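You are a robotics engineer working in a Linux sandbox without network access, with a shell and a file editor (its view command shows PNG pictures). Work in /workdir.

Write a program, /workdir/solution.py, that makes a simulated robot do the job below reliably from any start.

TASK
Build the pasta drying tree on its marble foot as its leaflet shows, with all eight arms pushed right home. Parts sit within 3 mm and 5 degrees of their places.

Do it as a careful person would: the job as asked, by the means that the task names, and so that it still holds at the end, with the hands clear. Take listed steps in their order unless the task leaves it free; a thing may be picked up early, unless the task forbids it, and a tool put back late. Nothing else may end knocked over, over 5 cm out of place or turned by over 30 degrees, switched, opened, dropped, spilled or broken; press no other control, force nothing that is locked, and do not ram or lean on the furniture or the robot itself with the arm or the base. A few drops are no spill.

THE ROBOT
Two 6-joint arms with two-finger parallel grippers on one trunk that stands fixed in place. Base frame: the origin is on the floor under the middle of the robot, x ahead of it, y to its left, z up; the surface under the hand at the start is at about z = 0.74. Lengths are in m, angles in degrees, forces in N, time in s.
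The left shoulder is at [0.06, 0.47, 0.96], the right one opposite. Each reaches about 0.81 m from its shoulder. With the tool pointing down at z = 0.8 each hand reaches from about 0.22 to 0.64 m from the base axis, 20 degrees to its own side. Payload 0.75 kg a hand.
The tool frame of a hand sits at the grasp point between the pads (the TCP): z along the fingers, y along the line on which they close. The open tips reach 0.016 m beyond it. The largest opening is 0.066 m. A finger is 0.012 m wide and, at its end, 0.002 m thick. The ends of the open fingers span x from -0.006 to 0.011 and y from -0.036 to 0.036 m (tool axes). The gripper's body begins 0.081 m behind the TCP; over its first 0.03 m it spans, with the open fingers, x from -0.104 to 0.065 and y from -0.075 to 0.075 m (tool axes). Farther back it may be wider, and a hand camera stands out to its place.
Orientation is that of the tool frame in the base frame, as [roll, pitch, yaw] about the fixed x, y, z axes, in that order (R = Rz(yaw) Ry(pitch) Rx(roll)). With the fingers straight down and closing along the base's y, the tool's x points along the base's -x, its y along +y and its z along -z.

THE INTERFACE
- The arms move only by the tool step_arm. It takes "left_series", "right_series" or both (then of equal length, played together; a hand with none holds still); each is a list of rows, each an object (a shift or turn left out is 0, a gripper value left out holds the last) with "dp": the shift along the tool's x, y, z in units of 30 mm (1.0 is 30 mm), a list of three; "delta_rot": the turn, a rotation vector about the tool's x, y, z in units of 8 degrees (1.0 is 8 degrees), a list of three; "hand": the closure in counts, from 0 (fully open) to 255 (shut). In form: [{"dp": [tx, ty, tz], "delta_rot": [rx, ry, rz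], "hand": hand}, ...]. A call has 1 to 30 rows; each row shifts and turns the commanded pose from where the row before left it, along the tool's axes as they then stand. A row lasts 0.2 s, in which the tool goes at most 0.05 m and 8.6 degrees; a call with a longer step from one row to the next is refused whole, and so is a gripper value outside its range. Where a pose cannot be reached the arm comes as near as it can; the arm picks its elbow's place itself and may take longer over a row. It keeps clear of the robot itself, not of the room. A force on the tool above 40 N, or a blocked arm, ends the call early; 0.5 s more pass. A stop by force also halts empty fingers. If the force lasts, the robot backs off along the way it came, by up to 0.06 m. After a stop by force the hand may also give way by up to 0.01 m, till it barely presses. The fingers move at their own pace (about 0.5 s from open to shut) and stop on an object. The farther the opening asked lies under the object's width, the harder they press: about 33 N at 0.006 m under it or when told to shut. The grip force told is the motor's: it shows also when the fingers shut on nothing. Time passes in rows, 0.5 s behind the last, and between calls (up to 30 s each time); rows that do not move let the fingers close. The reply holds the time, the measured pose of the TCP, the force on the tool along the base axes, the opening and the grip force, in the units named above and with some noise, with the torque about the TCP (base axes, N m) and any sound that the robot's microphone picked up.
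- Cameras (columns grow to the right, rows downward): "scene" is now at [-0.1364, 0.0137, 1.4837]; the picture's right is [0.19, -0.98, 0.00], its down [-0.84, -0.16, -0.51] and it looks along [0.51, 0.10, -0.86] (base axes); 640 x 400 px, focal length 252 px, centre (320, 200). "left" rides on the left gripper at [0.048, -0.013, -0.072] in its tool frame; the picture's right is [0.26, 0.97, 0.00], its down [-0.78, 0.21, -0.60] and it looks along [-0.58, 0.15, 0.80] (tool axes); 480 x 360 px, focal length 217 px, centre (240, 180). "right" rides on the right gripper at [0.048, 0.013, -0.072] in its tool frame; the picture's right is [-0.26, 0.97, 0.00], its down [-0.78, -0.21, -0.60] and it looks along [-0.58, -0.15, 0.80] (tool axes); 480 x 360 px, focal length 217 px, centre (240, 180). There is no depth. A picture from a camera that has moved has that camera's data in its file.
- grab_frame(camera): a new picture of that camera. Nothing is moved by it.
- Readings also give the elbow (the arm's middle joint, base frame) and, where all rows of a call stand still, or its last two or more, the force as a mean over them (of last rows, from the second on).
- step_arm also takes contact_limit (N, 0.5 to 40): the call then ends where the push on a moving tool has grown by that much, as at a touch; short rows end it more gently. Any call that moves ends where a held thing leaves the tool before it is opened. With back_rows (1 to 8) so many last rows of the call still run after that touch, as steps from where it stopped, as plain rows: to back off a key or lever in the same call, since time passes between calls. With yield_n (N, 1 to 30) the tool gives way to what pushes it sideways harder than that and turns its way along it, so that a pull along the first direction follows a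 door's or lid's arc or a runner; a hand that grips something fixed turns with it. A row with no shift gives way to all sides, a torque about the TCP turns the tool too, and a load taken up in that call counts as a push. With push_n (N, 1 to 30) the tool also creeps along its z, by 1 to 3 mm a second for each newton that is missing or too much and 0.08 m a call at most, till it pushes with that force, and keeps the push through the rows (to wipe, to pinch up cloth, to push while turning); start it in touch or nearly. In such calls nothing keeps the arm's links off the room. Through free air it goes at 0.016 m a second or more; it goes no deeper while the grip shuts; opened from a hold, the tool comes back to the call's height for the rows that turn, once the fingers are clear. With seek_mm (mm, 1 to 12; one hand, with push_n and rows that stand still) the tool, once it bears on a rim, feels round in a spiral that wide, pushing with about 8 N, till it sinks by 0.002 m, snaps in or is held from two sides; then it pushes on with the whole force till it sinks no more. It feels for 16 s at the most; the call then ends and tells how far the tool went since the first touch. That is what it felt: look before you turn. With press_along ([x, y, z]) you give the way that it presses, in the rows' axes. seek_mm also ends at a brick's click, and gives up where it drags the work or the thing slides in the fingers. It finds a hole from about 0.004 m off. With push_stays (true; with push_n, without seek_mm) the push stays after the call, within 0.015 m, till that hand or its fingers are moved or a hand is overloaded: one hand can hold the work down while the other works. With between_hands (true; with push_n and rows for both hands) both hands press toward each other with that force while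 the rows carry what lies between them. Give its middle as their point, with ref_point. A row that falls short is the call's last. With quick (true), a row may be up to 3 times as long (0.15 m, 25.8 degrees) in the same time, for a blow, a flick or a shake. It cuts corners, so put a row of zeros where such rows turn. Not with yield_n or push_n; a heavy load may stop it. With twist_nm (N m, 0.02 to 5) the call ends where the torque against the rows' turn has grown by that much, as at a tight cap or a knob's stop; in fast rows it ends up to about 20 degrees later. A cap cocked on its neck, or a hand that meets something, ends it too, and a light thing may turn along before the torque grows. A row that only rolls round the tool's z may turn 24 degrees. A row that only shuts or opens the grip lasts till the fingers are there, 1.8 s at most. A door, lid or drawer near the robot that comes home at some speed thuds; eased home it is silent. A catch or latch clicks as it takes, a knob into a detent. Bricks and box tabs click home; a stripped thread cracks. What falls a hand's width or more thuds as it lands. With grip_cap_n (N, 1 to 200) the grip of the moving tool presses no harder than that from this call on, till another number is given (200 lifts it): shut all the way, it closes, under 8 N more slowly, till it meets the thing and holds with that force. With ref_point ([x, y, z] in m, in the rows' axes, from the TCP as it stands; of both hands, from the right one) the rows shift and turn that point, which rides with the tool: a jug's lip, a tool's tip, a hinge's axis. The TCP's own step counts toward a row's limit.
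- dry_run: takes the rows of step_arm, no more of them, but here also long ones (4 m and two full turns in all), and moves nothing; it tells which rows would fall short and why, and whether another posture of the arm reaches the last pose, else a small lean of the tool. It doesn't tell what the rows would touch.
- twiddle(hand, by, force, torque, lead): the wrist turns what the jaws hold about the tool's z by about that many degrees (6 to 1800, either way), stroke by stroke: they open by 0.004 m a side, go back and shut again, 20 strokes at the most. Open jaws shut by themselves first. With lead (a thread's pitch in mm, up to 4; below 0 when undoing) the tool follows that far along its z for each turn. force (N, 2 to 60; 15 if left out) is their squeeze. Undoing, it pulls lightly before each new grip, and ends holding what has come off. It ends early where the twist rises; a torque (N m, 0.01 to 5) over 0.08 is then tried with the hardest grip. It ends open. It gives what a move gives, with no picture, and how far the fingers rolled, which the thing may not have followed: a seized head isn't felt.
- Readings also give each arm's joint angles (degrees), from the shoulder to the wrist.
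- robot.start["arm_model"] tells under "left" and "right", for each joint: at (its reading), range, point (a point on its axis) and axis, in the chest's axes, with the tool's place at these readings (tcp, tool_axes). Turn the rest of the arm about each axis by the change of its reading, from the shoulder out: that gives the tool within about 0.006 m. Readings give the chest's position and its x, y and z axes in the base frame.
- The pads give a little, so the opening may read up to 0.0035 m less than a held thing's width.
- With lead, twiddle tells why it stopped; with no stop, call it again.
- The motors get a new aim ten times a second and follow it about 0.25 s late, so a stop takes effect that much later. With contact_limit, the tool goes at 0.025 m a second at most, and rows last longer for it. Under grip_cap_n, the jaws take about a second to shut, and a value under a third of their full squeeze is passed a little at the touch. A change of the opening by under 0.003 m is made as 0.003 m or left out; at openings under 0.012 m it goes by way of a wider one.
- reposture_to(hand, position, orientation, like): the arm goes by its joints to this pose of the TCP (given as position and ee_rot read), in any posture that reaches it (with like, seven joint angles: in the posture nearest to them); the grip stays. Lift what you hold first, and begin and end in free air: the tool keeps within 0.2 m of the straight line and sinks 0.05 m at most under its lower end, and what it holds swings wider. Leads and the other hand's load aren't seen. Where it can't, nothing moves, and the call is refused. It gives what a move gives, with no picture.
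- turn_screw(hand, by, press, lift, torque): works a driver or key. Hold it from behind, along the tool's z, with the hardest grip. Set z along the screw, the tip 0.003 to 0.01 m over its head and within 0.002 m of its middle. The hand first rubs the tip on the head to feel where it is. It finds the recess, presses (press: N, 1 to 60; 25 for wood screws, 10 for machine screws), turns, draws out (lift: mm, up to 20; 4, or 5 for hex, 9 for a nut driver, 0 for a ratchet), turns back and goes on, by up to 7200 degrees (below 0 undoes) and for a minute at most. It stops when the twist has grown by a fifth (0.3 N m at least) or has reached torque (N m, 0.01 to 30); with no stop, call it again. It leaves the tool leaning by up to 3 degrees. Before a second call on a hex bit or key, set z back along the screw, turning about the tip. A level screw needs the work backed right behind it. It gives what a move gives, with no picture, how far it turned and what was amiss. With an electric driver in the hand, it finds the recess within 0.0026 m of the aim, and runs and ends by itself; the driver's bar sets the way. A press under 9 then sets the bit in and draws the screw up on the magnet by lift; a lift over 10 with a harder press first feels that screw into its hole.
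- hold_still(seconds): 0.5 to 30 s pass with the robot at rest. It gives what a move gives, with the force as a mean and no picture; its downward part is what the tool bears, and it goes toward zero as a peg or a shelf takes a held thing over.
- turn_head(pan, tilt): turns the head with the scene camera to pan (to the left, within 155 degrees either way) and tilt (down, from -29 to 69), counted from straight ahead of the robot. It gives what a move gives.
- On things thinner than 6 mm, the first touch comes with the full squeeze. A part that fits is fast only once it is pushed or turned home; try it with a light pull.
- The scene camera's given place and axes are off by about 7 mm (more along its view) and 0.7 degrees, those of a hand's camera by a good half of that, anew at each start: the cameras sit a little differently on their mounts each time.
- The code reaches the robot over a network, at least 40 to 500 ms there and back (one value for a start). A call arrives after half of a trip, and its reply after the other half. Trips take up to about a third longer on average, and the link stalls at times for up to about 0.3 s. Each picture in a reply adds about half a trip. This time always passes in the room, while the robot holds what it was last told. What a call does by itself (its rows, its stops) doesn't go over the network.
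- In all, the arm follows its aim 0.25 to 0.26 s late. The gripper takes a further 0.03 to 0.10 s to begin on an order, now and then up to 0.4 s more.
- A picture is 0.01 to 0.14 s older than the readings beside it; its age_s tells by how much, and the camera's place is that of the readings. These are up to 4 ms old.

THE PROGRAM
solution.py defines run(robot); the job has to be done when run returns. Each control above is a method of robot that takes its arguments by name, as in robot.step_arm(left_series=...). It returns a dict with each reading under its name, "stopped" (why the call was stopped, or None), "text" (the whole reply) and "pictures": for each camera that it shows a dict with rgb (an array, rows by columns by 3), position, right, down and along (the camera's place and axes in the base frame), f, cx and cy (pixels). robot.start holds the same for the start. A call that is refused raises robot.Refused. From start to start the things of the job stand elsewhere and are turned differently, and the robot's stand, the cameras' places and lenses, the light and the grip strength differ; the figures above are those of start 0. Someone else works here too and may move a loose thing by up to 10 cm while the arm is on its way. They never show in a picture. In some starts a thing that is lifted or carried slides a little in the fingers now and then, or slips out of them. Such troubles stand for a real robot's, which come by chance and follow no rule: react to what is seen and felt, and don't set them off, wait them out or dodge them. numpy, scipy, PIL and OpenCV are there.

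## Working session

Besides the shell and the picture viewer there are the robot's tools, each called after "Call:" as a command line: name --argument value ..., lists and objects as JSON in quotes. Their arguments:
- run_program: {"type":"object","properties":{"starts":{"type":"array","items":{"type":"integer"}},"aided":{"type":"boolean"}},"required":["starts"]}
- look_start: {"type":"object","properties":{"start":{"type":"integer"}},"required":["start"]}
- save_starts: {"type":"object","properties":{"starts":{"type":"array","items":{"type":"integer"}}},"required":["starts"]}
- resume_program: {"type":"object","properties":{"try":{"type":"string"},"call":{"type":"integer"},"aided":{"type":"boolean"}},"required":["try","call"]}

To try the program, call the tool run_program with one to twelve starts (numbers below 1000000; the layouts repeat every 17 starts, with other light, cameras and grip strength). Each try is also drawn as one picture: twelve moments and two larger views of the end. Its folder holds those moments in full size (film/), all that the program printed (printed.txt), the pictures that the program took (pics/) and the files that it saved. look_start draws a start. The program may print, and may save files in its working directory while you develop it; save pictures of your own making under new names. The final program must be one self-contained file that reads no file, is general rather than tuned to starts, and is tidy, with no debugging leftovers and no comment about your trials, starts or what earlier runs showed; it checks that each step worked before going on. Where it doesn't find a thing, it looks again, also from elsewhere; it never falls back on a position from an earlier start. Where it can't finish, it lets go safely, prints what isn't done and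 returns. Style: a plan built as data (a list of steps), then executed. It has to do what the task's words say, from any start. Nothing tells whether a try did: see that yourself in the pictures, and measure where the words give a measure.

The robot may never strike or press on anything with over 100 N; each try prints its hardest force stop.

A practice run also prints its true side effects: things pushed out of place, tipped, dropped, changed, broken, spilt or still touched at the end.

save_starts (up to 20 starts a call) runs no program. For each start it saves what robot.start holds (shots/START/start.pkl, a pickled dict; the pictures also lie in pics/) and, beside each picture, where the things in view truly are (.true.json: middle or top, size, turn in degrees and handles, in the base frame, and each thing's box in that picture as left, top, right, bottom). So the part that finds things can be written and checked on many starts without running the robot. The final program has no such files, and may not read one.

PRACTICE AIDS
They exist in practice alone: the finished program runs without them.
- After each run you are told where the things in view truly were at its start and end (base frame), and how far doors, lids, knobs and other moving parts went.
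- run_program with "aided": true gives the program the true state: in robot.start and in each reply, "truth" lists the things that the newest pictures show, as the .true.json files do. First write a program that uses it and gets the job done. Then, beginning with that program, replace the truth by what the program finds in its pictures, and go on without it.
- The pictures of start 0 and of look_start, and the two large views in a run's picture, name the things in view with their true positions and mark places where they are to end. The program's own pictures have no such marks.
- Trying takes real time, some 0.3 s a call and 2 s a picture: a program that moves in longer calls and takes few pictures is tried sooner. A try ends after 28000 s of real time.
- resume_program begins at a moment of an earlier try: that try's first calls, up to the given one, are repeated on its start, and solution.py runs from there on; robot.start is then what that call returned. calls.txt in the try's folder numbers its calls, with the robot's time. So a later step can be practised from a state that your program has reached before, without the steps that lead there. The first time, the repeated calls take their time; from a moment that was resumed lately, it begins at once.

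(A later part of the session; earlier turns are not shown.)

```bash
cd /workdir && cat src/50_arm.py src/55_space.py src/60_cell.py
```

```text
# -------------------------------------------------------------------- arms

class Arm:
    """One arm. Poses are true ones: the known errors of its readings and its friction are made up for.

    Where a method takes tip, it is that frame, given in the tool's, which goes to the pose T.
    """

    WOBBLE = spread(0.5, 0.3)

    def __init__(self, cell, side):
        self.cell, self.robot, self.side = cell, cell.robot, side
        self.sign = 1 if side == "left" else -1
        self.shoulder = shift(0.06, 0.47 * self.sign, 0.96)
        self.parked = pointing([0.25, 0.5 * self.sign, 1.1], 0, 0)
        belief = cell.belief
        self.linkage = Linkage(belief, Node(belief, cell.room, self.shoulder, spread(8, 0.15)))
        self.tool = Node(belief, self.linkage, doubt=self.WOBBLE)
        right, down = [0.256 * self.sign, 0.9667, 0], [-0.7756, 0.2055 * self.sign, -0.5968]
        mount = frame(spin(spin_of(np.c_[right, down, np.cross(right, down)])), [0.048, -0.013 * self.sign, -0.0725])
        self.camera = Camera(belief, self.tool, mount, spread(3.5, 0.3))
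        self.aim = self.read = self.angles = self.width = None
        self.load = self.gripped = None  # what it holds, and at which width
        self.way, self.trim = np.zeros(6), np.zeros((2, 6))

    def take(self, reply):
        """Takes in the readings of a reply."""
        roll, pitch, yaw = reply[self.side + "_ee_rot"]
        read = frame(about_z(yaw) @ about_y(pitch) @ about_x(roll), reply[self.side + "_position"])
        if self.read is not None:
            moved = gap(read, self.read)
            keep = np.exp(-np.linalg.norm(moved[:3]) / 0.5 - np.linalg.norm(moved[3:]) / 2)
            P, states = self.cell.belief.P, self.tool.states
            P[states] *= keep
            P[:, states] *= keep
            self.tool.blur(self.WOBBLE * (1 - keep ** 2))
            self.linkage.blur(np.eye(6) * (0.1 * DEG) ** 2 * (1 - keep ** 2))
            self.tool.T = nudge(np.eye(4), keep * gap(self.tool.T, np.eye(4)))
        self.read, self.width, self.angles = read, reply[self.side + "_grip_width"], reply[self.side + "_joint angles"]
        self.linkage.read = Linkage.solve(inverse(self.shoulder) @ read)

    @property
    def pose(self):
        return self.tool.world()

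    def bearing(self, point):
        return heading(point - self.shoulder[:3, 3])

    def distance(self, points):
        return np.linalg.norm((points - self.shoulder[:3, 3])[..., :2], axis=-1)

    def joints_for(self, T):
        """The readings at which the tool truly is at T; None if it can't get there."""
        q = Linkage.solve(inverse(self.linkage.parent.world()) @ T @ inverse(self.tool.T))
        if q is None:
            return None
        q = q - self.linkage.errors
        return q if ((q > Linkage.LOW) & (q < Linkage.HIGH)).all() else None

    def strain(self, T):
        """How awkward a pose is: 0 well inside the joints' ranges, infinite out of reach."""
        q = self.joints_for(T)
        if q is None:
            return np.inf
        beyond = np.array([(65 - q[2]) / 14, (q[2] - 145) / 7, (abs(q[3]) - 90) / 30, (30 - q[4]) / 7,
                           (q[4] - 105) / 5, (abs(q[5]) - 135) / 12]).clip(0)
        return beyond @ beyond + (abs(q[3]) + abs(q[5])) / 250 if beyond.max() < 2.5 else np.inf

    def lag(self, q, way):
        """How far each joint rests from its command, under gravity, after moving this way."""
        load = np.sin(q[1] * DEG + 0.2) + 0.6 * np.sin((q[1] + q[2]) * DEG)
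        lean = Linkage.links(q)[2][:3, 2] @ level(q[0])
        sag = np.array([0, 0.05 + 1.05 * load + 0.2 * lean, 0.45, -0.4 * np.sin(q[3] * DEG), 0.15 * lean, 0])
        friction = np.array([0.11, 0.5 + 0.5 * load, 0.32, 0.15, 0.2, 0.2])
        return sag - way * friction + (self.trim[0] * (1 + way) + self.trim[1] * (1 - way)) / 2

    def command(self, q, way=np.zeros(6)):
        """The pose to command for these readings; with no way given, the joints neither push nor creep."""
        return self.shoulder @ Linkage.links(q - self.lag(q, way))[2]

    def commands(self, path):
        """The commands that lead the joints through a list of readings."""
        aims, last, self.way = [], self.linkage.read, np.zeros(6)
        for q in path:
            moves = abs(q - last) > 0.03
            self.way, last = np.where(moves, np.sign(q - last), self.way), np.where(moves, q, last)
            aims.append(self.command(q, self.way))
        return aims

    def send(self, aims):
        """Commands these poses, a row each."""
        rows = []
        for aim in aims:
            step = gap(aim, self.aim)
            count = int(max(np.linalg.norm(step[:3]) / 0.045, np.linalg.norm(step[3:]) / (8 * DEG))) + 1
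            for _ in range(count):
                axes = self.aim[:3, :3].T
                self.aim = nudge(self.aim, step / count)
                rows.append({"dp": (axes @ step[:3] / count / 0.03).tolist(),
                             "delta_rot": (axes @ step[3:] / count / (8 * DEG)).tolist()})
        for k in range(0, len(rows), 30):
            self.play(rows[k:k + 30])

    def play(self, rows):
        reply = self.cell.take(self.robot.step_arm(**{self.side + "_series": rows}))
        stopped = reply["stopped"] or "commanded pose is now" in reply["text"]
        if stopped:
            self.reset(self.command(self.linkage.read))
        self.cell.feel()
        if stopped:
            raise Stopped(f"the {self.side} arm was stopped")

    def reset(self, T):
        """Commands a pose outright, so that the commanded pose is known again."""
        R = T[:3, :3]
        angles = [heading([R[2, 2], R[2, 1]]), -np.arcsin(R[2, 0]) / DEG, heading(R[:, 0])]
        try:
            reply = self.robot.reposture_to(hand=self.side, position=T[:3, 3].tolist(), orientation=angles,
                                            like=self.angles)
        except self.robot.Refused:
            self.aim = self.read
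        else:
            self.cell.take(reply)
            self.aim = self.read if reply["stopped"] else T

    def line(self, start, T, pace, tip):
        """Joint readings along the straight way from start to T, pace apart."""
        step = gap(T, start)
        count = int(max(np.linalg.norm(step[:3]), np.linalg.norm(step[3:]) * 0.2) / pace) + 1
        path = [self.joints_for(nudge(start, step * (k + 1) / count) @ inverse(tip)) for k in range(count)]
        if any(q is None for q in path):
            raise Trouble(f"the {self.side} arm can't reach a pose")
        return path

    def follow(self, path):
        aims = self.commands(path)
        self.send(aims + [aims[-1]] * 2 + [self.command(path[-1])])

    def glide(self, T, pace=0.012, tip=np.eye(4)):
        self.follow(self.line(self.pose @ tip, T, pace, tip))

    def push(self, poses, tip):
        """Moves the command on through these poses, wherever the tip is held up, and keeps the force."""
        aims = self.commands([q for a, b in zip(poses, poses[1:]) for q in self.line(a, b, 2.5 * MM, tip)])
        self.send(aims + [aims[-1]])

    def relax(self):
        self.send([self.command(self.linkage.read)])

    def miss(self, T, tip=np.eye(4)):
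        step = gap(T, self.pose @ tip)
        return max(np.linalg.norm(step[:3]), np.linalg.norm(step[3:]) * 0.08)

    def settle(self, T, tip=np.eye(4), within=1.2 * MM):
        """Homes in on T through free air, learning the joints' friction on the way."""
        for _ in range(4):
            if self.miss(T, tip) < within:
                return
            path = self.line(self.pose @ tip, T, 0.01, tip)
            self.follow(path)
            off = (self.linkage.read - path[-1]) * abs(self.way)
            self.trim[(self.way < 0).astype(int), np.arange(6)] += np.clip(0.35 * off, -0.2, 0.2)

    def grip(self, width):
        if abs(width - self.width) > 3 * MM:
            self.play([{"hand": int(np.clip(255 * (1 - width / 0.066), 0, 255))}, {}])


# -------------------------------------------------------------- free space

class Space:
    """The room that an arm has between the other things.

    With width given, it is judged for the hand alone at that opening; else as it is, with its load, which may
    have slid down by sag.
    """

    def __init__(self, cell, arm, width=None, without=(), extra=(), sag=0.0):
        self.arm, self.table = arm, cell.table
        load = [part for part in cell.known() if part.rides_on(arm.tool)]
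        hulls = hand_hulls(width or arm.width)
        hulls += [np.vstack([hull, hull - sag * arm.pose[2, :3]])
                  for part in load for hull in part.hulls(inverse(arm.pose)) if width is None]
        self.planes, self.skin = [ConvexHull(hull).equations for hull in hulls], skin(hulls, 0.01)
        self.skin = np.vstack([self.skin, *hulls[:2]])
        other = cell.other(arm)
        forearm = np.linspace(*self.forearm(other, other.linkage.read)[:2], 10)
        self.points = np.vstack([carry(other.pose, skin(hand_hulls(other.width), 0.02)), *extra,
                                 *(forearm + corner for corner in cuboid(*[(-25, 25)] * 3)),
                                 *(carry(part.world(), part.skin) for part in cell.known([*load, *without]))])

    @staticmethod
    def forearm(arm, q):
        """The elbow, the wrist and the tool's pose at these readings."""
        _, points, T = Linkage.links(q + arm.linkage.errors)
        base = arm.linkage.parent.world()
        return *carry(base, points[2:4]), base @ T @ arm.tool.T

    def room(self, q):
        """The least distance to anything. That to the table top and the rack counts threefold: it is known best."""
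        if q is None:
            return -np.inf
        elbow, wrist, T = self.forearm(self.arm, q)
        below, beside = self.table.clearance(carry(T, self.skin))
        forearm = min(from_segment(self.points, elbow, wrist).min(), *self.table.clearance(np.linspace(elbow, wrist, 6)))
        local = carry(inverse(T), self.points)
        local = local[((local > self.skin.min(0) - 0.04) & (local < self.skin.max(0) + 0.04)).all(1)]
        near = [(local @ planes[:, :3].T + planes[:, 3]).max(1).min(initial=0.04) for planes in self.planes]
        return min(3 * below, beside, forearm - 0.045, *near)

    def access(self, T):
        """The least room on the hand's straight way in to T, and above it."""
        poses = [shift(UP * LIFT) @ T, *(T @ shift(0, 0, -back) for back in (0, 0.025, 0.05, APPROACH))]
        return min(self.room(self.arm.joints_for(pose)) for pose in poses)

    def passage(self, a, b):
        """Readings on the way from a to b, the joints moving evenly."""
        distance = np.linalg.norm(self.forearm(self.arm, a)[2][:3, 3] - self.forearm(self.arm, b)[2][:3, 3])
        return np.linspace(a, b, int(max(abs(b - a).max() / 5, distance / 0.03)) + 2)[1:]

    def route(self, T, margin):
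        """Readings that lead to T with room to spare, by way of other poses where need be; None if none do."""
        arm = self.arm
        poses = [T, arm.parked]
        for end in (arm.pose, T):
            axes = about_z(arm.bearing(end[:3, 3]))
            poses += [end @ shift(0, 0, -out) for out in (0.05, 0.12)]
            poses += [shift(axes @ way) @ end for way in
                      ((0, 0, 0.04), (0, 0, 0.1), (0, 0, 0.2), (-0.1, 0, 0.02), (-0.08, 0, 0.15), (-0.15, 0, 0.28),
                       (-0.04, 0.08, 0.03), (-0.04, -0.08, 0.03), (-0.18, 0, 0.05), (-0.2, 0, 0.2))]
        nodes = [arm.linkage.read, *map(arm.joints_for, poses)]
        if nodes[1] is None:
            return None
        ends = [(arm.pose[:3, 3], self.room(nodes[0])), (T[:3, 3], self.room(nodes[1]))]

        def clear(q):
            at = self.forearm(arm, q)[2][:3, 3]
            wanted = (min(room - 3 * MM, room / 2) + 10 * margin * np.linalg.norm(at - end) for end, room in ends)
            return self.room(q) > min(margin, *wanted)

        nodes = np.array(nodes[:2] + [q for q in nodes[2:] if q is not None and clear(q)])
        lengths = np.linalg.norm((nodes[:, None] - nodes) * [1, 1, 1, 0.4, 0.5, 0.3], axis=2) + 5
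        checked = set()
        while True:
            cost, before = dijkstra(lengths, indices=1, return_predecessors=True)
            if np.isinf(cost[0]):
                return None
            legs = [(0, before[0])]
            while legs[-1][1] != 1:
                legs.append((legs[-1][1], before[legs[-1][1]]))
            for a, b in legs:
                if (a, b) not in checked and not all(map(clear, self.passage(nodes[a], nodes[b]))):
                    lengths[a, b] = lengths[b, a] = np.inf
                    break
                checked.add((a, b))
            else:
                return [q for a, b in legs for q in (*self.passage(nodes[a], nodes[b]), nodes[b])]


# --------------------------------------------------------------- work cell

MISSES = 4  # after so many tries at its fit, a part is put down and gripped anew


class Cell(Sight):
    """Moves the hands through free air, and looks with them and the head."""

    def __init__(self, robot):
        super().__init__()
        self.robot, self.foot = robot, self.parts["foot"]
        self.left, self.right = self.arms = Arm(self, "left"), Arm(self, "right")
        self.head = Camera(self.belief)
        self.take(robot.start)

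    def other(self, arm):
        return self.right if arm is self.left else self.left

    def take(self, reply):
        for arm in self.arms:
            arm.take(reply)
        return reply

    def feel(self):
        """Checks that the hands still have what they gripped. A part may swing square, or be caught by its tenon."""
        for arm in self.arms:
            part = arm.load
            if part is None or abs(arm.width - arm.gripped) < 4 * MM:
                continue
            if part.host is None and abs(arm.width - part.width) < 4 * MM:
                arm.gripped = arm.width
            elif part.host is None and 0.012 < arm.width < 0.02 < arm.gripped:
                part.T = part.T @ shift(0, 0, part.kind.grip[0] * MM - part.shape.height - TENON)
                part.misses, arm.gripped = MISSES, arm.width
            else:
                arm.load = None
                (part.reseat if part.host else part.lose)()
                arm.grip(part.opening)
            raise Trouble(f"the {part.name} slipped in the {arm.side} hand")

    def travel(self, arm, T):
        if arm.miss(T) < 0.01:
            return
        for sag, margin in ((0.025, 0.02), (0, 0.02), (0, 0.006))[arm.load is None:]:
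            path = Space(self, arm, sag=sag).route(T, margin)
            if path:
                break
        else:
            raise Trouble(f"the {arm.side} arm finds no clear way")
        arm.follow(path)
        if arm.miss(T) > 0.03:
            arm.reset(arm.command(arm.linkage.read))
            raise Trouble(f"the {arm.side} arm was held up on its way")

    def park(self, arm):
        if not (arm.load and arm.load.host):
            self.travel(arm, arm.parked)

    def picture(self, arm):
        """A picture from this hand, with both hands' fingers masked."""
        view = View(self.robot.grab_frame(camera=arm.side)["pictures"][arm.side], arm.camera)
        for each in self.arms:
            T = inverse(arm.camera.world()) @ each.pose
            view.free &= ~view.cover([carry(T, side) for hull in FINGER_HULLS
                                      for side in both_fingers(hull, each.width)], 2)
        return view

    def overview(self):
        """A picture from the head, with the arms out of its way."""
        if self.head.parent is None:
            self.robot.turn_head(pan=0, tilt=50)
        for arm in self.arms if self.table else ():
            self.park(arm)
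        picture = self.robot.grab_frame(camera="scene")["pictures"]["scene"]
        if self.head.parent is None:
            axes = spin(spin_of(np.c_[picture["right"], picture["down"], picture["along"]]))
            self.head.place(self.room, frame(axes, picture["position"]), spread(10, 0.8))
        return View(picture, self.head)

    def calibrate(self, arm):
        """Finds how the hand's camera sits, from the open fingers in its picture."""
        view = self.picture(arm)
        view.free[:] = True
        T, G = self.belief.relative(arm.tool, arm.camera)
        points, _, normals = view.edges(finger_shape(arm.width, FINGER_EDGES[:3]), T)
        light = view.rgb.max(2)
        dark = cv2.GaussianBlur((light < 0.6 * np.percentile(light, 75)).astype(np.float32), (0, 0), 1.5)
        shifts = np.mgrid[-12:13, -12:13, -12:13].reshape(3, -1).T * MM
        pixels = view.pixels(points[::2] + shifts[:, None])
        contrast = abs(view.sample(dark, pixels + 2.5 * normals[::2]) - view.sample(dark, pixels - 2.5 * normals[::2]))
        start = shift(shifts[contrast.mean(1).argmax()]) @ T
        fit = view.fit(finger_shape(arm.width), start, T, G @ self.belief.P @ G.T + spread(0.1, 0.01))
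        if fit.share > 0.7:
            self.belief.learn(arm.tool, arm.camera, fit.T, fit.information, fit.pull)
        return fit.share > 0.7

    def handiest(self, point):
        return min(self.arms, key=lambda arm: arm.distance(point) + (arm.load is not None))

    def peer(self, arm, point, side=0, height=0.19):
        """A picture of a point from the hand, at this height over it and turned to this side where it can be."""
        options = []
        for rise, turn, tilt in product((0, 0.1, 0.2), (0, -30, 30, -60, 60), (0, 15, -15, 30, 45)):
            T = pointing([0, 0, 0], arm.bearing(point) + side + turn, tilt)
            eye, ray = carry(T, arm.camera.T[:3, 3]), T[:3, :3] @ about_y(-15)[:, 2]
            distance = (height + rise + eye[2]) / -ray[2]
            T[:3, 3] = point - distance * ray - eye
            options.append((arm.strain(T) + 25 * distance + abs(turn) / 20, T))
        space = Space(self, arm)
        for cost, T in sorted(options, key=lambda option: option[0]):
            if cost < np.inf and space.room(arm.joints_for(T)) > 0.025:
                self.travel(arm, T)
                return self.picture(arm)
        return None

    def scan(self, view):
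        """Brings the loose parts in a picture up to date, and looks for the lost ones."""
        for part in self.loose():
            if part.parent is not None and self.shown(view, part) > 0.5:
                part.absences = 0 if self.track(view, part) else part.absences + self.in_plain_view(view, part, 0.42)
                if part.absences > 1 or part.absences and self.vanished(view, part):
                    self.mislay(part)
        for part in self.parts.values():
            if part.parent is None and not part.is_arm:
                self.find(view, part, part.may_have_fallen)
        self.find_arms(view)

    def whereabouts(self, part, overview):
        """Where to look for a lost part: where it last was, where the head sees its colour, and then everywhere."""
        if part.at.any():
            yield np.r_[part.at[:2], TABLE]
        for T, *_ in list(self.candidates(overview or self.overview(), part, part.may_have_fallen)):
            yield np.r_[carry(T, part.skin.mean(0))[:2], TABLE]
        for y in np.linspace(self.table.left - 0.12, self.table.right + 0.12, 5):
            for x in (self.table.front + 0.07, min(self.table.backs) - 0.1):
                yield np.array([x, y, TABLE])

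    def seek(self, part, overview=None):
        """Looks round the table until a lost part is found; of the arms, any one will do."""
        lost = len(self.known())
        for k, point in enumerate(self.whereabouts(part, overview)):
            arm = self.handiest(point)
            self.park(self.other(arm))
            view = self.peer(arm, point, (0, 25, -25)[k % 3])
            if view:
                self.scan(view)
            if part.parent is not None or part.is_arm and len(self.known()) > lost:
                return
        raise Trouble(f"the {part.name} is not to be found")

    def mislay(self, part):
        """Gives up the place of a part and of what is on it; the loose arms go together."""
        for each in self.known():
            if part in (each, *each.below()) or part.is_arm and each.is_arm and each.parent is part.parent is self.room:
                if each is not part:
                    each.lose()
        part.lose()
        for arm in self.arms:
            if arm.load and arm.load.parent is None:
                arm.load = None

    def confirm(self, arm, part, view=None):
        """Measures a part from where the hand is, and raises if it or its neighbours aren't as they were taken to be."""
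        view = view or self.picture(arm)
        if not self.track(view, part):
            self.doubt(arm, part, view)
        if part.host:
            self.track(view, part.host)
        elif self.reconsider(view, part) > 15:
            raise Trouble(f"the {part.name} is turned another way")
        for other in self.loose():
            if other is not part and not other.is_arm and self.vanished(view, other):
                self.mislay(other)
                self.scan(view)
                raise Trouble(f"the {other.name} is no longer where it was")

    def inspect(self, part, side):
        """Measures a loose part from near, with the hand that is best placed for it."""
        arm = self.handiest(part.at)
        self.park(self.other(arm))
        view = self.peer(arm, part.at, side, 0.14)
        if view and self.shown(view, part) > 0.5:
            self.confirm(arm, part, view)

    def doubt(self, arm, part, view):
        """Deals with a part that was not seen in its place: a loose one is looked for, a fitted one looked at again."""
        for side in (35, -35) if part.host else ():
            view = self.peer(arm, part.at, side, 0.1) or view
            if self.track(view, part):
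                break
        else:
            self.mislay(part)
            self.scan(view)
        raise Trouble(f"the {part.name} was not seen where it should be")
```

```bash
cd /workdir && cat src/70_hands.py
```

```text
# ---------------------------------------------------------------- handling

Choice = namedtuple("Choice", "cost twin grasp skew destination")


def swivel(T, degrees):
    """A tool pose turned about the vertical through its pads."""
    return nudge(T @ PAD, np.r_[0, 0, 0, UP * degrees * DEG]) @ inverse(PAD)


class Handler(Cell):
    """Picks parts up, puts them down and fits them."""

    def choose(self, arm, part, destinations, extra=(), skews=(0,)):
        """The best grasp that has room both where the part is and at one of the destinations; None if none has.

        A skew grasp, with the fingers not square to the part, is only good for moving it aside.
        """
        space = Space(self, arm, part.opening, [] if any(skews) else [part], extra)
        best, starts = Choice(np.inf, None, None, 0, None), []
        for (roll, twin), (drawback, grasp), skew in product(part.twins(), part.grasps(), skews):
            T = swivel(part.world() @ twin @ grasp, skew)
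            rear = carry(inverse(grasp @ arm.camera.T), UP * HALF_ARM)
            blind = 4 * ramp(abs(rear[1] / rear[2]), 0.65, 0.85) * part.is_arm  # its rear end tells how far it slides
            starts.append(Choice(roll + drawback + blind + abs(skew) / 4 + arm.strain(T), twin, grasp, skew, T))
        for cost, twin, grasp, skew, T in sorted(starts, key=lambda choice: choice.cost):
            if cost >= best.cost:
                break
            cost += self.squeeze(space, T)
            held = inverse(part.world() @ twin) @ T
            ends = [(cost + arm.strain(there @ held), there) for there in destinations if cost < best.cost]
            for total, there in sorted(ends, key=lambda end: end[0])[:6]:
                if total < best.cost:
                    total += self.squeeze(space, there @ held)
                    best = min(best, Choice(total, twin, grasp, skew, there), key=lambda choice: choice.cost)
        return best if best.cost < np.inf else None

    @staticmethod
    def squeeze(space, T):
        """The drawback of how little room the hand has at T."""
        room = space.access(T)
        return 5 * ramp(room, 0.014, 0) if room > 2 * MM else np.inf

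    def grasp(self, arm, part, grasp, skew=0, looks=(APPROACH, 0.04)):
        """Shuts the fingers on a part, looking at it from these distances on the way in."""
        def goal(back):
            return swivel(part.world() @ grasp, skew) @ shift(0, 0, -back)

        self.park(self.other(arm))
        arm.grip(part.opening)
        self.travel(arm, goal(looks[0]))
        for back in (*looks[1:], 0.027):
            self.confirm(arm, part)
            arm.settle(goal(back), within=1.2 * MM if back < 0.03 else 4 * MM)
        on_bare_top = part.is_arm and part.at[2] < TABLE + 0.011
        arm.glide(shift(UP * -2.5 * MM * on_bare_top) @ goal(0), 0.007)
        arm.grip(0)
        excess = (arm.width - part.width) / MM
        if not -5 < excess < 3.5 + abs(skew) / 2:
            arm.grip(part.opening)
            arm.glide(arm.pose @ shift(0, 0, -APPROACH))
            raise Trouble(f"the {arm.side} hand missed the {part.name}")
        square = excess < 3.5
        if square and skew:
            part.T = goal(0) @ inverse(grasp)
        part.hand_over(arm.tool)
        part.blur(part.in_pads([1, 2, 1], [3, 1.5, 3]))
        if square:
            between_pads = np.diag(np.array([0, 2.5 / MM, 0, 1 / DEG, 0, 1 / DEG]) ** 2)
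            self.belief.learn(part, arm.tool, inverse(grasp), between_pads)
        arm.load, arm.gripped, part.slack = part, arm.width, spread(0, 0)

    def pick(self, arm, part, choice):
        part.T = part.T @ choice.twin
        self.grasp(arm, part, choice.grasp, choice.skew)
        part.origin = part.world()
        arm.glide(shift(UP * LIFT) @ arm.pose, 0.007)

    @staticmethod
    def slips(camera, part, sinkings, swings, slides):
        """Poses of a held part, in a camera's frame, after it has sunk, swung and slid in the fingers."""
        pads = inverse(camera.world()) @ part.parent.world() @ PAD
        return [pads @ frame(about_y(swing), (0, 0, sunk * MM)) @ inverse(PAD) @ part.T @ shift(0, 0, slide * MM)
                for sunk, swing, slide in product(sinkings, swings, slides)]

    def check_load(self, arm, view):
        """Measures how the held part now lies in the fingers, in which it may have slid and swung."""
        part = arm.load
        if not part.is_arm:
            part.blur(part.in_pads([0.3, 0.1, 0.3], [0.1, 0.4, 0.1]))
        for sinking in ((0,), (-8, 8, 16)):
            poses = self.slips(arm.camera, part, sinking, range(-25, 26, 5), range(-44, 21, 4))
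            if self.track(view, part, part.in_pads([12, 0.5, 12], [1, 10, 1]), poses):
                return True
        return False

    def let_go(self, arm):
        """Opens the fingers, leaving the part where it is, and draws the hand back."""
        part = arm.load
        arm.relax()
        arm.load, clear = None, arm.pose @ shift(0, 0, -0.055)
        if part.host:
            clear = shift(part.world()[:3, 2] * 0.035 * part.is_arm) @ clear
            part.reseat()
        else:
            part.hand_over(self.room)
            if slope_of(part.T) < 12:
                part.T, part.slack = upright(part.T), ON_TABLE
                part.blur(ON_TABLE / 9)
            else:
                part.slack = TUMBLED
                part.blur(TUMBLED / 4)
        arm.grip(part.opening)
        arm.glide(clear, 0.01)

    def set_down(self, arm, T):
        """Puts the held part on the table at T."""
        part = arm.load
        self.travel(arm, shift(UP * 0.035) @ T @ inverse(part.T))
        self.check_load(arm, self.picture(arm))
        arm.settle(shift(UP * 0.008) @ T, part.T, 2 * MM)
        arm.push([part.world(), shift(UP * -3 * MM) @ T], part.T)
        self.let_go(arm)
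        self.confirm(arm, part)

    def take_aim(self, arm, host):
        """Measures the held part and the tree in one picture."""
        view = self.picture(arm)
        if not self.check_load(arm, view):
            arm.load.misses += 1
            raise Trouble(f"the {arm.load.name} is not to be seen in the {arm.side} hand")
        for part in host.below():
            self.track(view, part, None if part is self.foot else spread(0, 0))
        if not self.track(view, host) and host is not self.other(arm).load:
            arm.load.misses += 2
            self.doubt(arm, host, view)

    def show_tip(self, arm, hub, goal):
        """Holds the tip of an arm over the hub, where the other hand's camera can measure it.

        Level with the hole, the fingers hide most of it from both cameras.
        """
        part, holder = arm.load, self.other(arm)
        backdrop = self.picture(holder)
        self.check_load(holder, backdrop)
        hub.rejoin()
        self.take_aim(arm, hub)
        part.blur(part.in_pads([0.7, 0.1, 0.7], [0.1, 0.7, 0.1]))
        for out in (-6 * MM, -24 * MM):
            arm.settle(goal(out, 0.034), part.tip, 3 * MM)
            poses = self.slips(holder.camera, part, (0,), range(-4, 13, 4), range(-15, 36, 5))
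            slack = part.axial(12, 0) + part.in_pads(0, [0, 3, 0])
            if self.track(self.picture(holder).against(backdrop), part, slack, poses):
                break
        arm.glide(goal(0.012, 0.025), tip=part.tip)

    def enter(self, arm, host, seat):
        """Lines the held part up with a seat of host, by sight, and brings it home there."""
        part = arm.load

        def goal(out, above=0.0):
            return shift(UP * above) @ host.world() @ seat @ shift(0, 0, part.depth + out) @ part.end

        self.travel(arm, goal(0.03, 0.075 * part.is_arm) @ inverse(part.tip))
        if part.is_arm:
            self.show_tip(arm, host, goal)
        else:
            self.take_aim(arm, host)
        for _ in range(3):
            arm.settle(goal(8 * MM), part.tip, 2 * MM)
            self.take_aim(arm, host)
            if arm.miss(goal(8 * MM), part.tip) < 3.5 * MM:
                break
        aside = shift(level(137 * part.misses) * min(part.misses, 3) * 0.8 * MM)
        arm.settle(goal(3.5 * MM) @ aside, part.tip, MM)
        part.host, part.seat = host, seat
        self.press(arm, aside)

    def drive(self, arm, aside, lead):
        """Pushes the held part along its fit in stages, stirring it where it sticks, until it is felt to stop.

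        The arm is soft, so it presses the harder the greater the lead of its command.
        """
        part = arm.load
        seat, goal = part.host.world() @ part.seat, part.world() @ part.end

        def out():
            return part.offset()[2, 3]

        for aim in (part.depth - 6 * MM, part.depth - 12 * MM, -4 * MM, -8 * MM, -12 * MM):
            if aim < out() - 2 * MM:
                start, goal = goal, seat @ shift(0, 0, aim) @ part.end @ aside
                arm.push([start, goal], part.tip)
                if out() > aim + 3 * MM and abs(out()) > 1.5 * MM:
                    yielded = (inverse(goal) @ part.world() @ part.end)[:2, 3].clip(-1.5 * MM, 1.5 * MM)
                    middle = goal @ shift(*-yielded, MM)
                    arm.push([goal, *(middle @ shift(level(45 * k) * (1 + k / 8) * MM) for k in range(17)), goal], part.tip)
                if out() > aim + lead:
                    return

    def press(self, arm, aside=np.eye(4)):
        """Brings the held part home by feel and sees that it is there; else draws it out again."""
        part = arm.load
        for lead, within in ((3 * MM, 2.5 * MM), (8 * MM, 5 * MM)):
            try:
                self.drive(arm, aside, lead)
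            except Stopped:
                break
            part.blur(part.axial(1, 0) + part.in_pads([0.3, 0.1, 0.3], [0.1, 0.4, 0.1]))
            if part.offset()[2, 3] > part.depth - 2.5 * MM:
                break
            view = self.picture(arm)
            if part.is_arm:  # the rim of its hole could be taken for its tip
                mouth = inverse(view.camera.world()) @ part.host.world() @ part.seat @ part.end @ shift(UP * part.depth)
                view.free &= ~view.cover([carry(mouth, cuboid((-8, 8), (-8, 8), (-1, 4)))])
            self.check_load(arm, view)
            self.track(view, part.host)
            T = part.offset()
            if slope_of(T) > 7 or np.linalg.norm((T @ part.end)[:2, 3]) > (8 if part.is_arm else 5) * MM:
                break
            if -5 * MM < T[2, 3] < within:
                return
        part.misses += 1
        arm.relax()
        arm.glide(part.world() @ shift(0, 0, part.depth + 8 * MM - min(part.offset()[2, 3], 0)), 0.004, part.T)
        part.host = None
        raise Trouble(f"the {part.name} does not go into its fit")

    def proud(self, arm, part):
        """How far a fitted part is seen to stand out of its seat."""
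        part.blur(part.in_seat([0.2, 0.2, 3], 0.3))
        view = self.picture(arm)
        self.track(view, part.host)
        if not self.track(view, part):
            self.doubt(arm, part, view)
        return part.offset()[2, 3]
```

```bash
cd /workdir && cat src/75_build.py src/80_plan.py
```

```text
# ---------------------------------------------------------------- building

SPAN = 0.16  # the radius that the fitted arms sweep


class Builder(Handler):
    """The steps of the job. The left hand stacks, turns and holds the tree; the right one fits the arms."""

    def __init__(self, robot):
        super().__init__(robot)
        self.workplace = None

    def survey(self):
        """Calibrates the cameras, finds the table and all parts, and chooses where to build."""
        for arm in self.arms if self.table is None else ():
            for y in (0.3, 0.2, 0.38):
                arm.reset(pointing([0.3, y * arm.sign, 1.06], 0, 0))
                arm.grip(0.066)
                if self.calibrate(arm):
                    break
            arm.reset(arm.parked)
        view = self.overview()
        self.table = self.table or Table(view)
        for part in self.parts.values():
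            while part.parent is None:
                self.seek(part, view)
        if self.track(view, self.foot):
            self.table = Table(view)
        arms = [part.world() for part in self.parts.values() if part.is_arm]
        axis = np.linalg.svd([T[:3, 2] for T in arms])[2][0]
        self.table.rack = frame(about_z(heading(axis)), [*np.mean(arms, axis=0)[:2, 3], TABLE])
        self.workplace = self.best_workplace()

    def small_parts(self):
        return [part for part in self.loose() if part is not self.foot and not part.is_arm]

    def best_workplace(self, shunned=()):
        """Where both hands reach the tree well and its arms can swing round; the foot's own place if that will do."""
        spots = np.vstack([self.foot.at, self.table.spots(0.01, 0.09)])
        rack = from_segment(spots, *carry(self.table.rack, [[0, -0.125, 0], [0, 0.125, 0]]))
        faults = np.array([self.left.distance(spots) - 0.6, self.right.distance(spots) - 0.71, 0.21 - rack,
                           spots[:, 0] + SPAN + 0.02 - min(self.table.backs), 0.085 - self.table.inset(spots)])
        drag = np.linalg.norm(spots - self.foot.at, axis=1)
        crowd = sum(ramp(np.linalg.norm(spots - part.at, axis=1), 0.2, 0.12) for part in self.small_parts())
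        crowd += sum(12 * ramp(np.linalg.norm(spots - part.at, axis=1), 0.25, 0.05) for part in shunned)
        brink = ramp(spots[:, 0] - self.table.front, 0.14, 0.08)  # an arm that slips here may fall off the table
        return spots[(20 * faults.clip(0).sum(0) + drag + 0.1 * (drag > 0) + 0.08 * crowd + 0.06 * brink).argmin()]

    def canopy(self):
        """Points all over the room that the tree and its lower arms will take."""
        rings = [(0.03, z) for z in np.arange(0, 0.3, 0.02)] + [(r, 0.18) for r in np.arange(SPAN, 0.03, -0.02)]
        return np.array([self.workplace + level(a) * r + UP * z for r, z in rings for a in range(0, 360, 8)])

    def in_the_way(self):
        """The small parts that the foot would run into, or that could not be taken from under the arms."""
        for part in self.small_parts():
            lane = from_segment(part.at, self.foot.at, self.workplace)
            if lane < min(0.095 + part.shape.radius, np.linalg.norm(part.at - self.foot.at) - 2 * MM):
                yield part
            elif part.name not in ("column", "dark hub") and np.linalg.norm(part.at - self.workplace) < 0.26:
                choice = self.choose(self.left, part, [part.world()], [self.canopy()])
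                if choice is None or choice.cost > 5:
                    yield part

    def fitter(self, part):
        return self.right if part.is_arm else self.left

    def berths(self, part, arm):
        """Free spots on the table that this hand reaches, away from the tree and handy for fitting; the best first."""
        spots = self.table.spots(0.02, 0.09 if part.is_arm else 0.05)
        spots = spots[np.maximum(arm.distance(spots), self.fitter(part).distance(spots)) < 0.67]
        others = np.vstack([carry(other.world(), other.skin[::3]) for other in self.known([part])])
        room = np.linalg.norm(spots[:, None, :2] - others[:, :2], axis=2).min(1) - HALF_ARM * part.is_arm
        room = np.minimum(room, from_segment(spots, self.foot.at, self.workplace) - 0.075)
        faults = np.array([0.08 - room, 0.23 - np.linalg.norm(spots - self.workplace, axis=1),
                           abs(self.fitter(part).distance(spots) - 0.42) - 0.12,
                           spots[:, 0] + 0.12 - min(self.table.backs)])
        cost = 10 * faults.clip(0).sum(0) + 0.3 * np.linalg.norm(spots - part.at, axis=1)
        chosen = []
        for k in np.argsort(cost):
            if room[k] > 0.045 and len(chosen) < 3 and all(np.linalg.norm(spots[k] - spot) > 0.05 for spot in chosen):
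                chosen.append(spots[k])
        return chosen

    def resting_poses(self, part, arm):
        """Lists of poses to put a part down in: standing, else lying across the left hand's way, else as it is."""
        spots, yaws, R = self.berths(part, arm), range(0, 360, 30), part.world()[:3, :3]
        if not part.is_arm:
            for spot in spots:
                yield [frame(about_z(yaw), spot) for yaw in yaws]
        for spot in spots:
            lying = product(yaws, (0,)) if part.is_arm else product((-90, 90), range(0, 360, 90))
            yield [frame(about_z(self.left.bearing(spot) + turn) @ about_y(90) @ about_z(face),
                         spot + UP * max(part.width / 2, 8 * MM)) for turn, face in lying]
        for spot in spots:
            yield [frame(about_z(yaw) @ R, spot - UP * (part.skin @ R[2]).min()) for yaw in yaws]

    def move_aside(self, part):
        """Moves a loose part to a free spot, with whichever hand can."""
        places = zip_longest(*(self.resting_poses(part, arm) for arm in self.arms), fillvalue=[])
        for skews, lists in product(((0,), (-15, 15, -30, 30, 45)), places):
            options = [(self.choose(arm, part, poses, skews=skews), arm, poses)
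                       for arm, poses in zip(self.arms, lists) if poses]
            options = [(choice.cost + 5 * (arm.load is not None) + 8 * (arm is not self.fitter(part)), choice, arm, poses)
                       for choice, arm, poses in options if choice]
            if options:
                _, choice, arm, destinations = min(options, key=lambda option: option[0])
                if arm.load:
                    self.empty(arm)
                    return self.move_aside(part)
                self.pick(arm, part, choice)
                self.put_down(arm, destinations)
                return True
        return False

    def empty(self, arm, but=None):
        """Frees a hand: of the tree where it is, of a loose part at a free spot."""
        part = arm.load
        if part is None or part is but:
            return
        if part.host or part is self.foot:
            return self.let_go(arm)
        self.put_down(arm, [part.origin @ shift(0, 0, slide * MM) for slide in (0, -10, 10, -20, 20) if part.is_arm])

    def put_down(self, arm, preferred):
        """Puts the held part down in one of the preferred poses, else at a free spot, else where it came from."""
        part, space = arm.load, Space(self, arm, arm.load.opening)
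        for destinations in filter(len, (preferred, *self.resting_poses(part, arm), [part.origin])):
            cost, T = self.easiest(arm, space, destinations)
            if cost < np.inf:
                return self.set_down(arm, T)
        raise Trouble(f"there is no place to put the {part.name} down")

    def easiest(self, arm, space, destinations):
        """The cost of the best of these poses for the held part, and that pose."""
        tools = [T @ inverse(arm.load.T) for T in destinations]
        costs = [arm.strain(T) + self.squeeze(space, T) for T in tools]
        return min(costs), destinations[int(np.argmin(costs))]

    def fetch(self, arm, part, destinations):
        """Picks up a loose part so that it can be brought to one of the destinations, or makes that easier."""
        for side in (40, -40) if part.askew else ():
            self.inspect(part, side)
        choice = self.choose(arm, part, destinations)
        if choice is None and not part.askew:
            self.inspect(part, 0)
            choice = self.choose(arm, part, destinations)
        if choice:
            return self.pick(arm, part, choice)
        near = sorted((other for other in self.loose() if other is not self.foot and (other is part or not other.is_arm)),
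                      key=lambda other: np.linalg.norm(other.at - part.at))
        moved = any(self.move_aside(other) for other in near if np.linalg.norm(other.at - part.at) < 0.2)
        if not (moved or self.make_way(part)):
            self.mislay(part)
        raise Trouble(f"the {part.name} could not be taken as it lay")

    def make_way(self, part):
        """Walks the tree away from a part that it screens from both hands, while it is low enough not to tip."""
        hub = self.parts["dark hub"]
        if not hub.home or self.parts["teal hub"].host or np.linalg.norm(part.at - self.foot.at) > 0.25:
            return False
        for arm in self.arms:
            self.empty(arm)
        self.workplace = self.best_workplace([part])
        for other in list(self.in_the_way()):
            if other is not part:
                self.move_aside(other)
        self.hold(hub)
        for _ in range(5):
            if np.linalg.norm(self.foot.at - self.workplace) > 0.01:
                self.turn(hub, 60, 0.02)
                self.turn(hub, -60, 0.02)
        self.turn(hub, PLAY)
        self.square_up(hub.name)
        return True

    def make_room(self):
        for part in self.parts.values():
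            if part.parent is None and not part.is_arm:
                self.seek(part)
        for arm in self.arms:
            self.empty(arm, self.foot)
        for part in list(self.in_the_way()):
            if not self.move_aside(part):
                self.workplace = self.best_workplace()

    def bring_foot(self):
        """Slides the foot, which is too heavy to lift, to the workplace by its tenon."""
        foot = self.foot
        for arm in self.arms:
            self.empty(arm)
        if foot.parent is None:
            self.seek(foot)
        if np.linalg.norm(foot.at - self.workplace) > 0.012:
            self.workplace = self.best_workplace()
            self.make_room()
        if np.linalg.norm(foot.at - self.workplace) > 0.012:
            ends = [frame(about_z(turn) @ foot.world()[:3, :3], self.workplace) for turn in (0, -20, 20)]
            choices = [(self.choose(arm, foot, ends), arm) for arm in self.arms]
            choice, arm = min(choices, key=lambda entry: entry[0].cost if entry[0] else np.inf)
            if choice is None:
                raise Trouble("neither hand can slide the foot")
            self.grasp(arm, foot, choice.grasp)
            for _ in range(3):
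                if np.linalg.norm(foot.at - self.workplace) > 0.007:
                    lead = unit(self.workplace - foot.at) * 5 * MM
                    arm.glide(shift(lead) @ choice.destination, 0.006, foot.T)
            self.let_go(arm)
            self.park(self.right)
        for side in (20, -20):
            self.park(self.right)
            self.confirm(self.left, foot, self.peer(self.left, foot.at + UP * 0.03, side, 0.06))

    def fit(self, arm, part, host, seats):
        """Fits a part at one of these seats of host, lets go, and sees that it is home."""
        self.empty(arm, part)
        if part.host is None:
            if part.misses >= MISSES:
                self.empty(arm)
                part.misses = 0
            if part.parent is None:
                self.seek(part)
            destinations = [host.world() @ seat for seat in seats]
            if arm.load is None:
                self.fetch(arm, part, destinations)
            cost, T = self.easiest(arm, Space(self, arm, part.opening), destinations)
            if cost == np.inf:
                self.empty(arm)
                raise Trouble(f"the {part.name} lay awkwardly in the hand")
            self.enter(arm, host, next(seat for seat, there in zip(seats, destinations) if there is T))
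        else:
            if arm.load is None:
                choice = self.choose(arm, part, [part.world()])
                if choice is None:
                    raise Trouble(f"the {part.name} is out of the hand's reach")
                self.grasp(arm, part, choice.grasp)
            self.press(arm)
        self.let_go(arm)
        if self.proud(arm, part) > (2.2 + 1.5 * part.presses) * MM:
            part.presses += 1
            raise Trouble(f"the {part.name} is not quite home")
        part.home = True

    def stack(self, name, host_name):
        part, host = self.parts[name], self.parts[host_name]
        self.empty(self.right)
        self.park(self.right)
        self.fit(self.left, part, host, host.top_seats())

    def turn(self, hub, degrees, stride=0.0):
        """Turns the whole tree by the held hub, upright over its foot, and shifts it by up to stride toward the
        workplace; slowly, since rattling works the arms loose."""
        foot, below = self.foot, hub.below()
        way = self.workplace - foot.at
        drift = unit(way) * min(np.linalg.norm(way), stride)
        at = foot.at + drift + UP * (sum(part.shape.height for part in below) - 1.5 * MM)
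        try:
            self.left.glide(frame(about_z(heading(hub.world()[:3, 0]) + degrees), at), 0.004, hub.T)
        finally:
            if hub.parent is self.left.tool and abs(degrees) > 6:
                hub.blur(hub.axial(0, 4))
                for part in below[1:]:
                    part.reseat()
                foot.T = foot.T @ frame(about_z(heading(hub.offset()[:3, 0])))
                foot.blur(spread([4 + stride / MM / 2] * 2 + [0], [0, 0, 5]))
                hub.rejoin()

    def stroke(self, hub, degrees):
        """Takes the hub anew by two flats without holes, and turns it clockwise by this much into the holding pose."""
        side = self.left.bearing(self.foot.at) - 45 + degrees - heading(hub.world()[:3, 0])

        def grasp(tilt):
            return pointing(UP * 0.028, side, tilt) @ inverse(PAD)

        tilt = min((30, 35, 40, 45), key=lambda tilt: abs(tilt - 40) / 10 + sum(
            self.left.strain(hub.world() @ frame(about_z(turn)) @ grasp(tilt)) for turn in (0, -degrees)))
        self.grasp(self.left, hub, grasp(tilt), looks=(0.055,))
        if abs(degrees) > 6:
            self.turn(hub, -degrees - 2 * PLAY, 5 * MM * (abs(degrees) > 26))
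            self.turn(hub, PLAY)
        self.check_load(self.left, self.picture(self.left))

    def fitted_arms(self, hub):
        return [part for part in self.parts.values() if part.is_arm and part.host is hub]

    def to_turn(self, hub, seat):
        """How far the tree must turn clockwise for this hole to face the right hand."""
        return wrap(heading((hub.world() @ seat)[:3, 2]) - self.left.bearing(self.foot.at) + 90 - 160) + 160

    def present(self, hub):
        """Turns and holds the tree with a hole that wants an arm toward the right hand; gives its seat and its arm."""
        for _ in range(5):
            holes = [(seat, next((part for part in self.fitted_arms(hub) if np.allclose(part.seat, seat)), None))
                     for seat in hub.hole_seats()]
            seat, part = min((hole for hole in holes if not (hole[1] and hole[1].home)),
                             key=lambda hole: self.to_turn(hub, hole[0]))
            if self.left.load is hub and self.to_turn(hub, seat) < 18:
                return seat, part
            if self.right.load and self.right.load.host:
                self.let_go(self.right)
            self.empty(self.left)
            degrees = self.to_turn(hub, seat)
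            self.stroke(hub, degrees if degrees < 112 else (degrees - 22) % 90 + 22)
        raise Trouble(f"no hole of the {hub.name} comes round")

    def next_arm(self, destination):
        """The spare arm to fit next. One that has fallen may lie on the others, so it is sought and taken first."""
        spare = [part for part in self.parts.values() if part.is_arm and part.host is None]
        lost = [part for part in spare if part.parent is None]
        if lost == spare or not all(part.sought for part in lost):
            for part in lost:
                part.sought = True
            self.seek(lost[0])
        spare = sorted((part for part in spare if part.parent),
                       key=lambda part: (not part.askew, self.right.distance(part.at)))
        return next((part for part in spare if self.choose(self.right, part, [destination])), spare[0])

    def fit_arm(self, hub_name, _):
        hub = self.parts[hub_name]
        seat, part = self.present(hub)
        self.fit(self.right, part or self.right.load or self.next_arm(hub.world() @ seat), hub, [seat])

    def hold(self, hub):
        """Takes the hub into the holding pose, by way of a clockwise turn."""
        self.park(self.right)
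        if self.left.load is not hub:
            self.stroke(hub, wrap(self.to_turn(hub, hub.hole_seats()[0]) - 55, 90) + 55)

    def square_up(self, hub_name):
        """Turning leaves every tenon at one end of its play; turning back and forth shares that out."""
        hub = self.parts[hub_name]
        self.hold(hub)
        joints = len(hub.below())
        self.turn(hub, PLAY * (2 * joints - 3))
        self.turn(hub, -PLAY * (joints - 2))
        self.let_go(self.left)
        self.confirm(self.left, hub)

    def withdraw(self):
        """Frees both hands and takes them clear, as far as that can be done."""
        for arm in self.arms:
            for action in (self.empty, self.park):
                try:
                    action(arm)
                except (Trouble, self.robot.Refused) as trouble:
                    print(trouble)


# -------------------------------------------------------------------- plan

Step = namedtuple("Step", "words action arguments")


def tier(hub):
    return [*(Step(f"push arm {n} of 4 home in the {hub}", Builder.fit_arm, (hub, n)) for n in range(1, 5)),
            Step(f"square up the tree under the {hub}", Builder.square_up, (hub,))]


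PLAN = [
    Step("find the parts", Builder.survey, ()),
    Step("make room for the tree", Builder.make_room, ()),
    Step("bring the foot within reach", Builder.bring_foot, ()),
    Step("put the column on the foot", Builder.stack, ("column", "foot")),
    Step("put the dark hub on the column", Builder.stack, ("dark hub", "column")),
    *tier("dark hub"),
    Step("put the spacer on the dark hub", Builder.stack, ("spacer", "dark hub")),
    Step("put the teal hub on the spacer", Builder.stack, ("teal hub", "spacer")),
    *tier("teal hub"),
    Step("put the finial on the teal hub", Builder.stack, ("finial", "teal hub")),
]
TRIES = 10


def holds(builder, step):
    """Whether what a finished step achieved is still so."""
    if step.action is Builder.bring_foot:
        in_place = np.linalg.norm(builder.foot.at - builder.workplace) < 0.04
        return builder.foot.parent is not None and (in_place or builder.parts["column"].home)
    if step.action is Builder.stack:
        return builder.parts[step.arguments[0]].home
    if step.action is Builder.fit_arm:
        return sum(part.home for part in builder.fitted_arms(builder.parts[step.arguments[0]])) >= step.arguments[1]
    return True


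def run(robot):
    builder, finished, failures = Builder(robot), set(), Counter()
    while True:
        open_steps = [step for step in PLAN if step not in finished or not holds(builder, step)]
        if not open_steps or failures[open_steps[0]] >= TRIES:
            break
        step = open_steps[0]
        try:
            step.action(builder, *step.arguments)
            finished.add(step)
            print("done:", step.words)
        except Exception as trouble:  # whatever stops a step, the hands must not be left holding something
            failures[step] += 1
            print(f"trouble ({step.words}): {trouble}")
    builder.withdraw()
    for step in open_steps:
        print("not done:", step.words)
```

```bash
cd /workdir && cat tools/exp.sh tools/lg.sh && cat dev/load.py && ls dev tools && sed -n 1,80p runs/040_start235/printed.txt | cut -c1-220
```

```text
#!/bin/bash
# builds solution.py from the core, the development hooks and optional lines
cd /workdir; cat src/*.py dev/dbg.py > solution.py; for l in "$@"; do echo "$l" >> solution.py; done; python -c "import solution"
#!/bin/bash
# lg.sh run from to
sed 's/dq10.*off/off/; s/  */ /g' /workdir/runs/$1/log.txt | grep -v "settle" | awk -F'[][ ]' -v a=$2 -v b=$3 '$2>=a && $2<=b' | cut -c1-${4:-150}
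import sys,glob,pickle,types,json
exec(''.join(open(f).read() for f in sorted(glob.glob('/workdir/src/*.py'))))
np.set_printoptions(precision=1,suppress=True,linewidth=200)
_m=sys.modules['sol']=types.ModuleType('sol')
for _n,_c in list(globals().items()):
    if isinstance(_c,type) and _c.__module__ not in('builtins','collections','itertools','scipy.spatial._qhull'): setattr(_m,_n,_c)
def mmdeg(x): return np.r_[x[:3]/MM,x[3:]/DEG]
def pic(f):
    d=json.load(open(f[:-4]+'.json')); d['rgb']=cv2.imread(f)[:,:,::-1].copy(); return d
import gzip
def load(f,robot=None):
    class U(pickle.Unpickler):
        def persistent_load(s,i): return robot if i=='robot' else KINDS[i[5:]] if i[0]=='k' else KINDS[i[6:]].shape
    return U(gzip.open(f)).load()
def view_of(run,n):
    b,rgb,f,c,free,cam=load(glob.glob(f'/workdir/runs/{run:03d}_*' if isinstance(run,int) else f'/workdir/runs/{run}')[0]+f'/pic{n:03d}.pkl')
    v=View(dict(rgb=rgb,f=f,cx=c[0]+.5,cy=c[1]+.5),cam); v.free=free
    return b,v
dev:
__pycache__
bench_find.py
bench_load.py
bench_rim.py
bench_sag.py
bench_tip.py
bench_tumble.py
common.py
cover.py
data.py
dbg.py
dims.py
drops.py
drv.py
e1.py
e10.py
e2.py
e3.py
e4.py
e5.py
e6.py
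e7.py
e8.py
e9.py
fake.py
fuzz.py
kin.py
load.py
models.py
src_024
vis.py

tools:
before.sh
bt.py
crop.py
ed.py
exp.sh
ins.py
lg.sh
mont.py
[193] trouble (push arm 1 of 4 home in the dark hub): the arm 6 does not go into its fit
[214] trouble (push arm 1 of 4 home in the dark hub): the arm 6 does not go into its fit
[241] trouble (push arm 1 of 4 home in the dark hub): the arm 6 does not go into its fit
[263] trouble (push arm 1 of 4 home in the dark hub): the arm 6 does not go into its fit
[313] trouble (push arm 1 of 4 home in the dark hub): the arm 6 does not go into its fit
[333] trouble (push arm 1 of 4 home in the dark hub): the arm 6 does not go into its fit
[344] trouble (push arm 1 of 4 home in the dark hub): the arm 6 lay awkwardly in the hand
[380] trouble (push arm 1 of 4 home in the dark hub): the arm 6 does not go into its fit
[403] trouble (push arm 1 of 4 home in the dark hub): the arm 6 does not go into its fit
[451] trouble (push arm 1 of 4 home in the dark hub): the arm 6 does not go into its fit
[464] not done: push arm 1 of 4 home in the dark hub
[464] calls 464 pics 120 cpu 60
```

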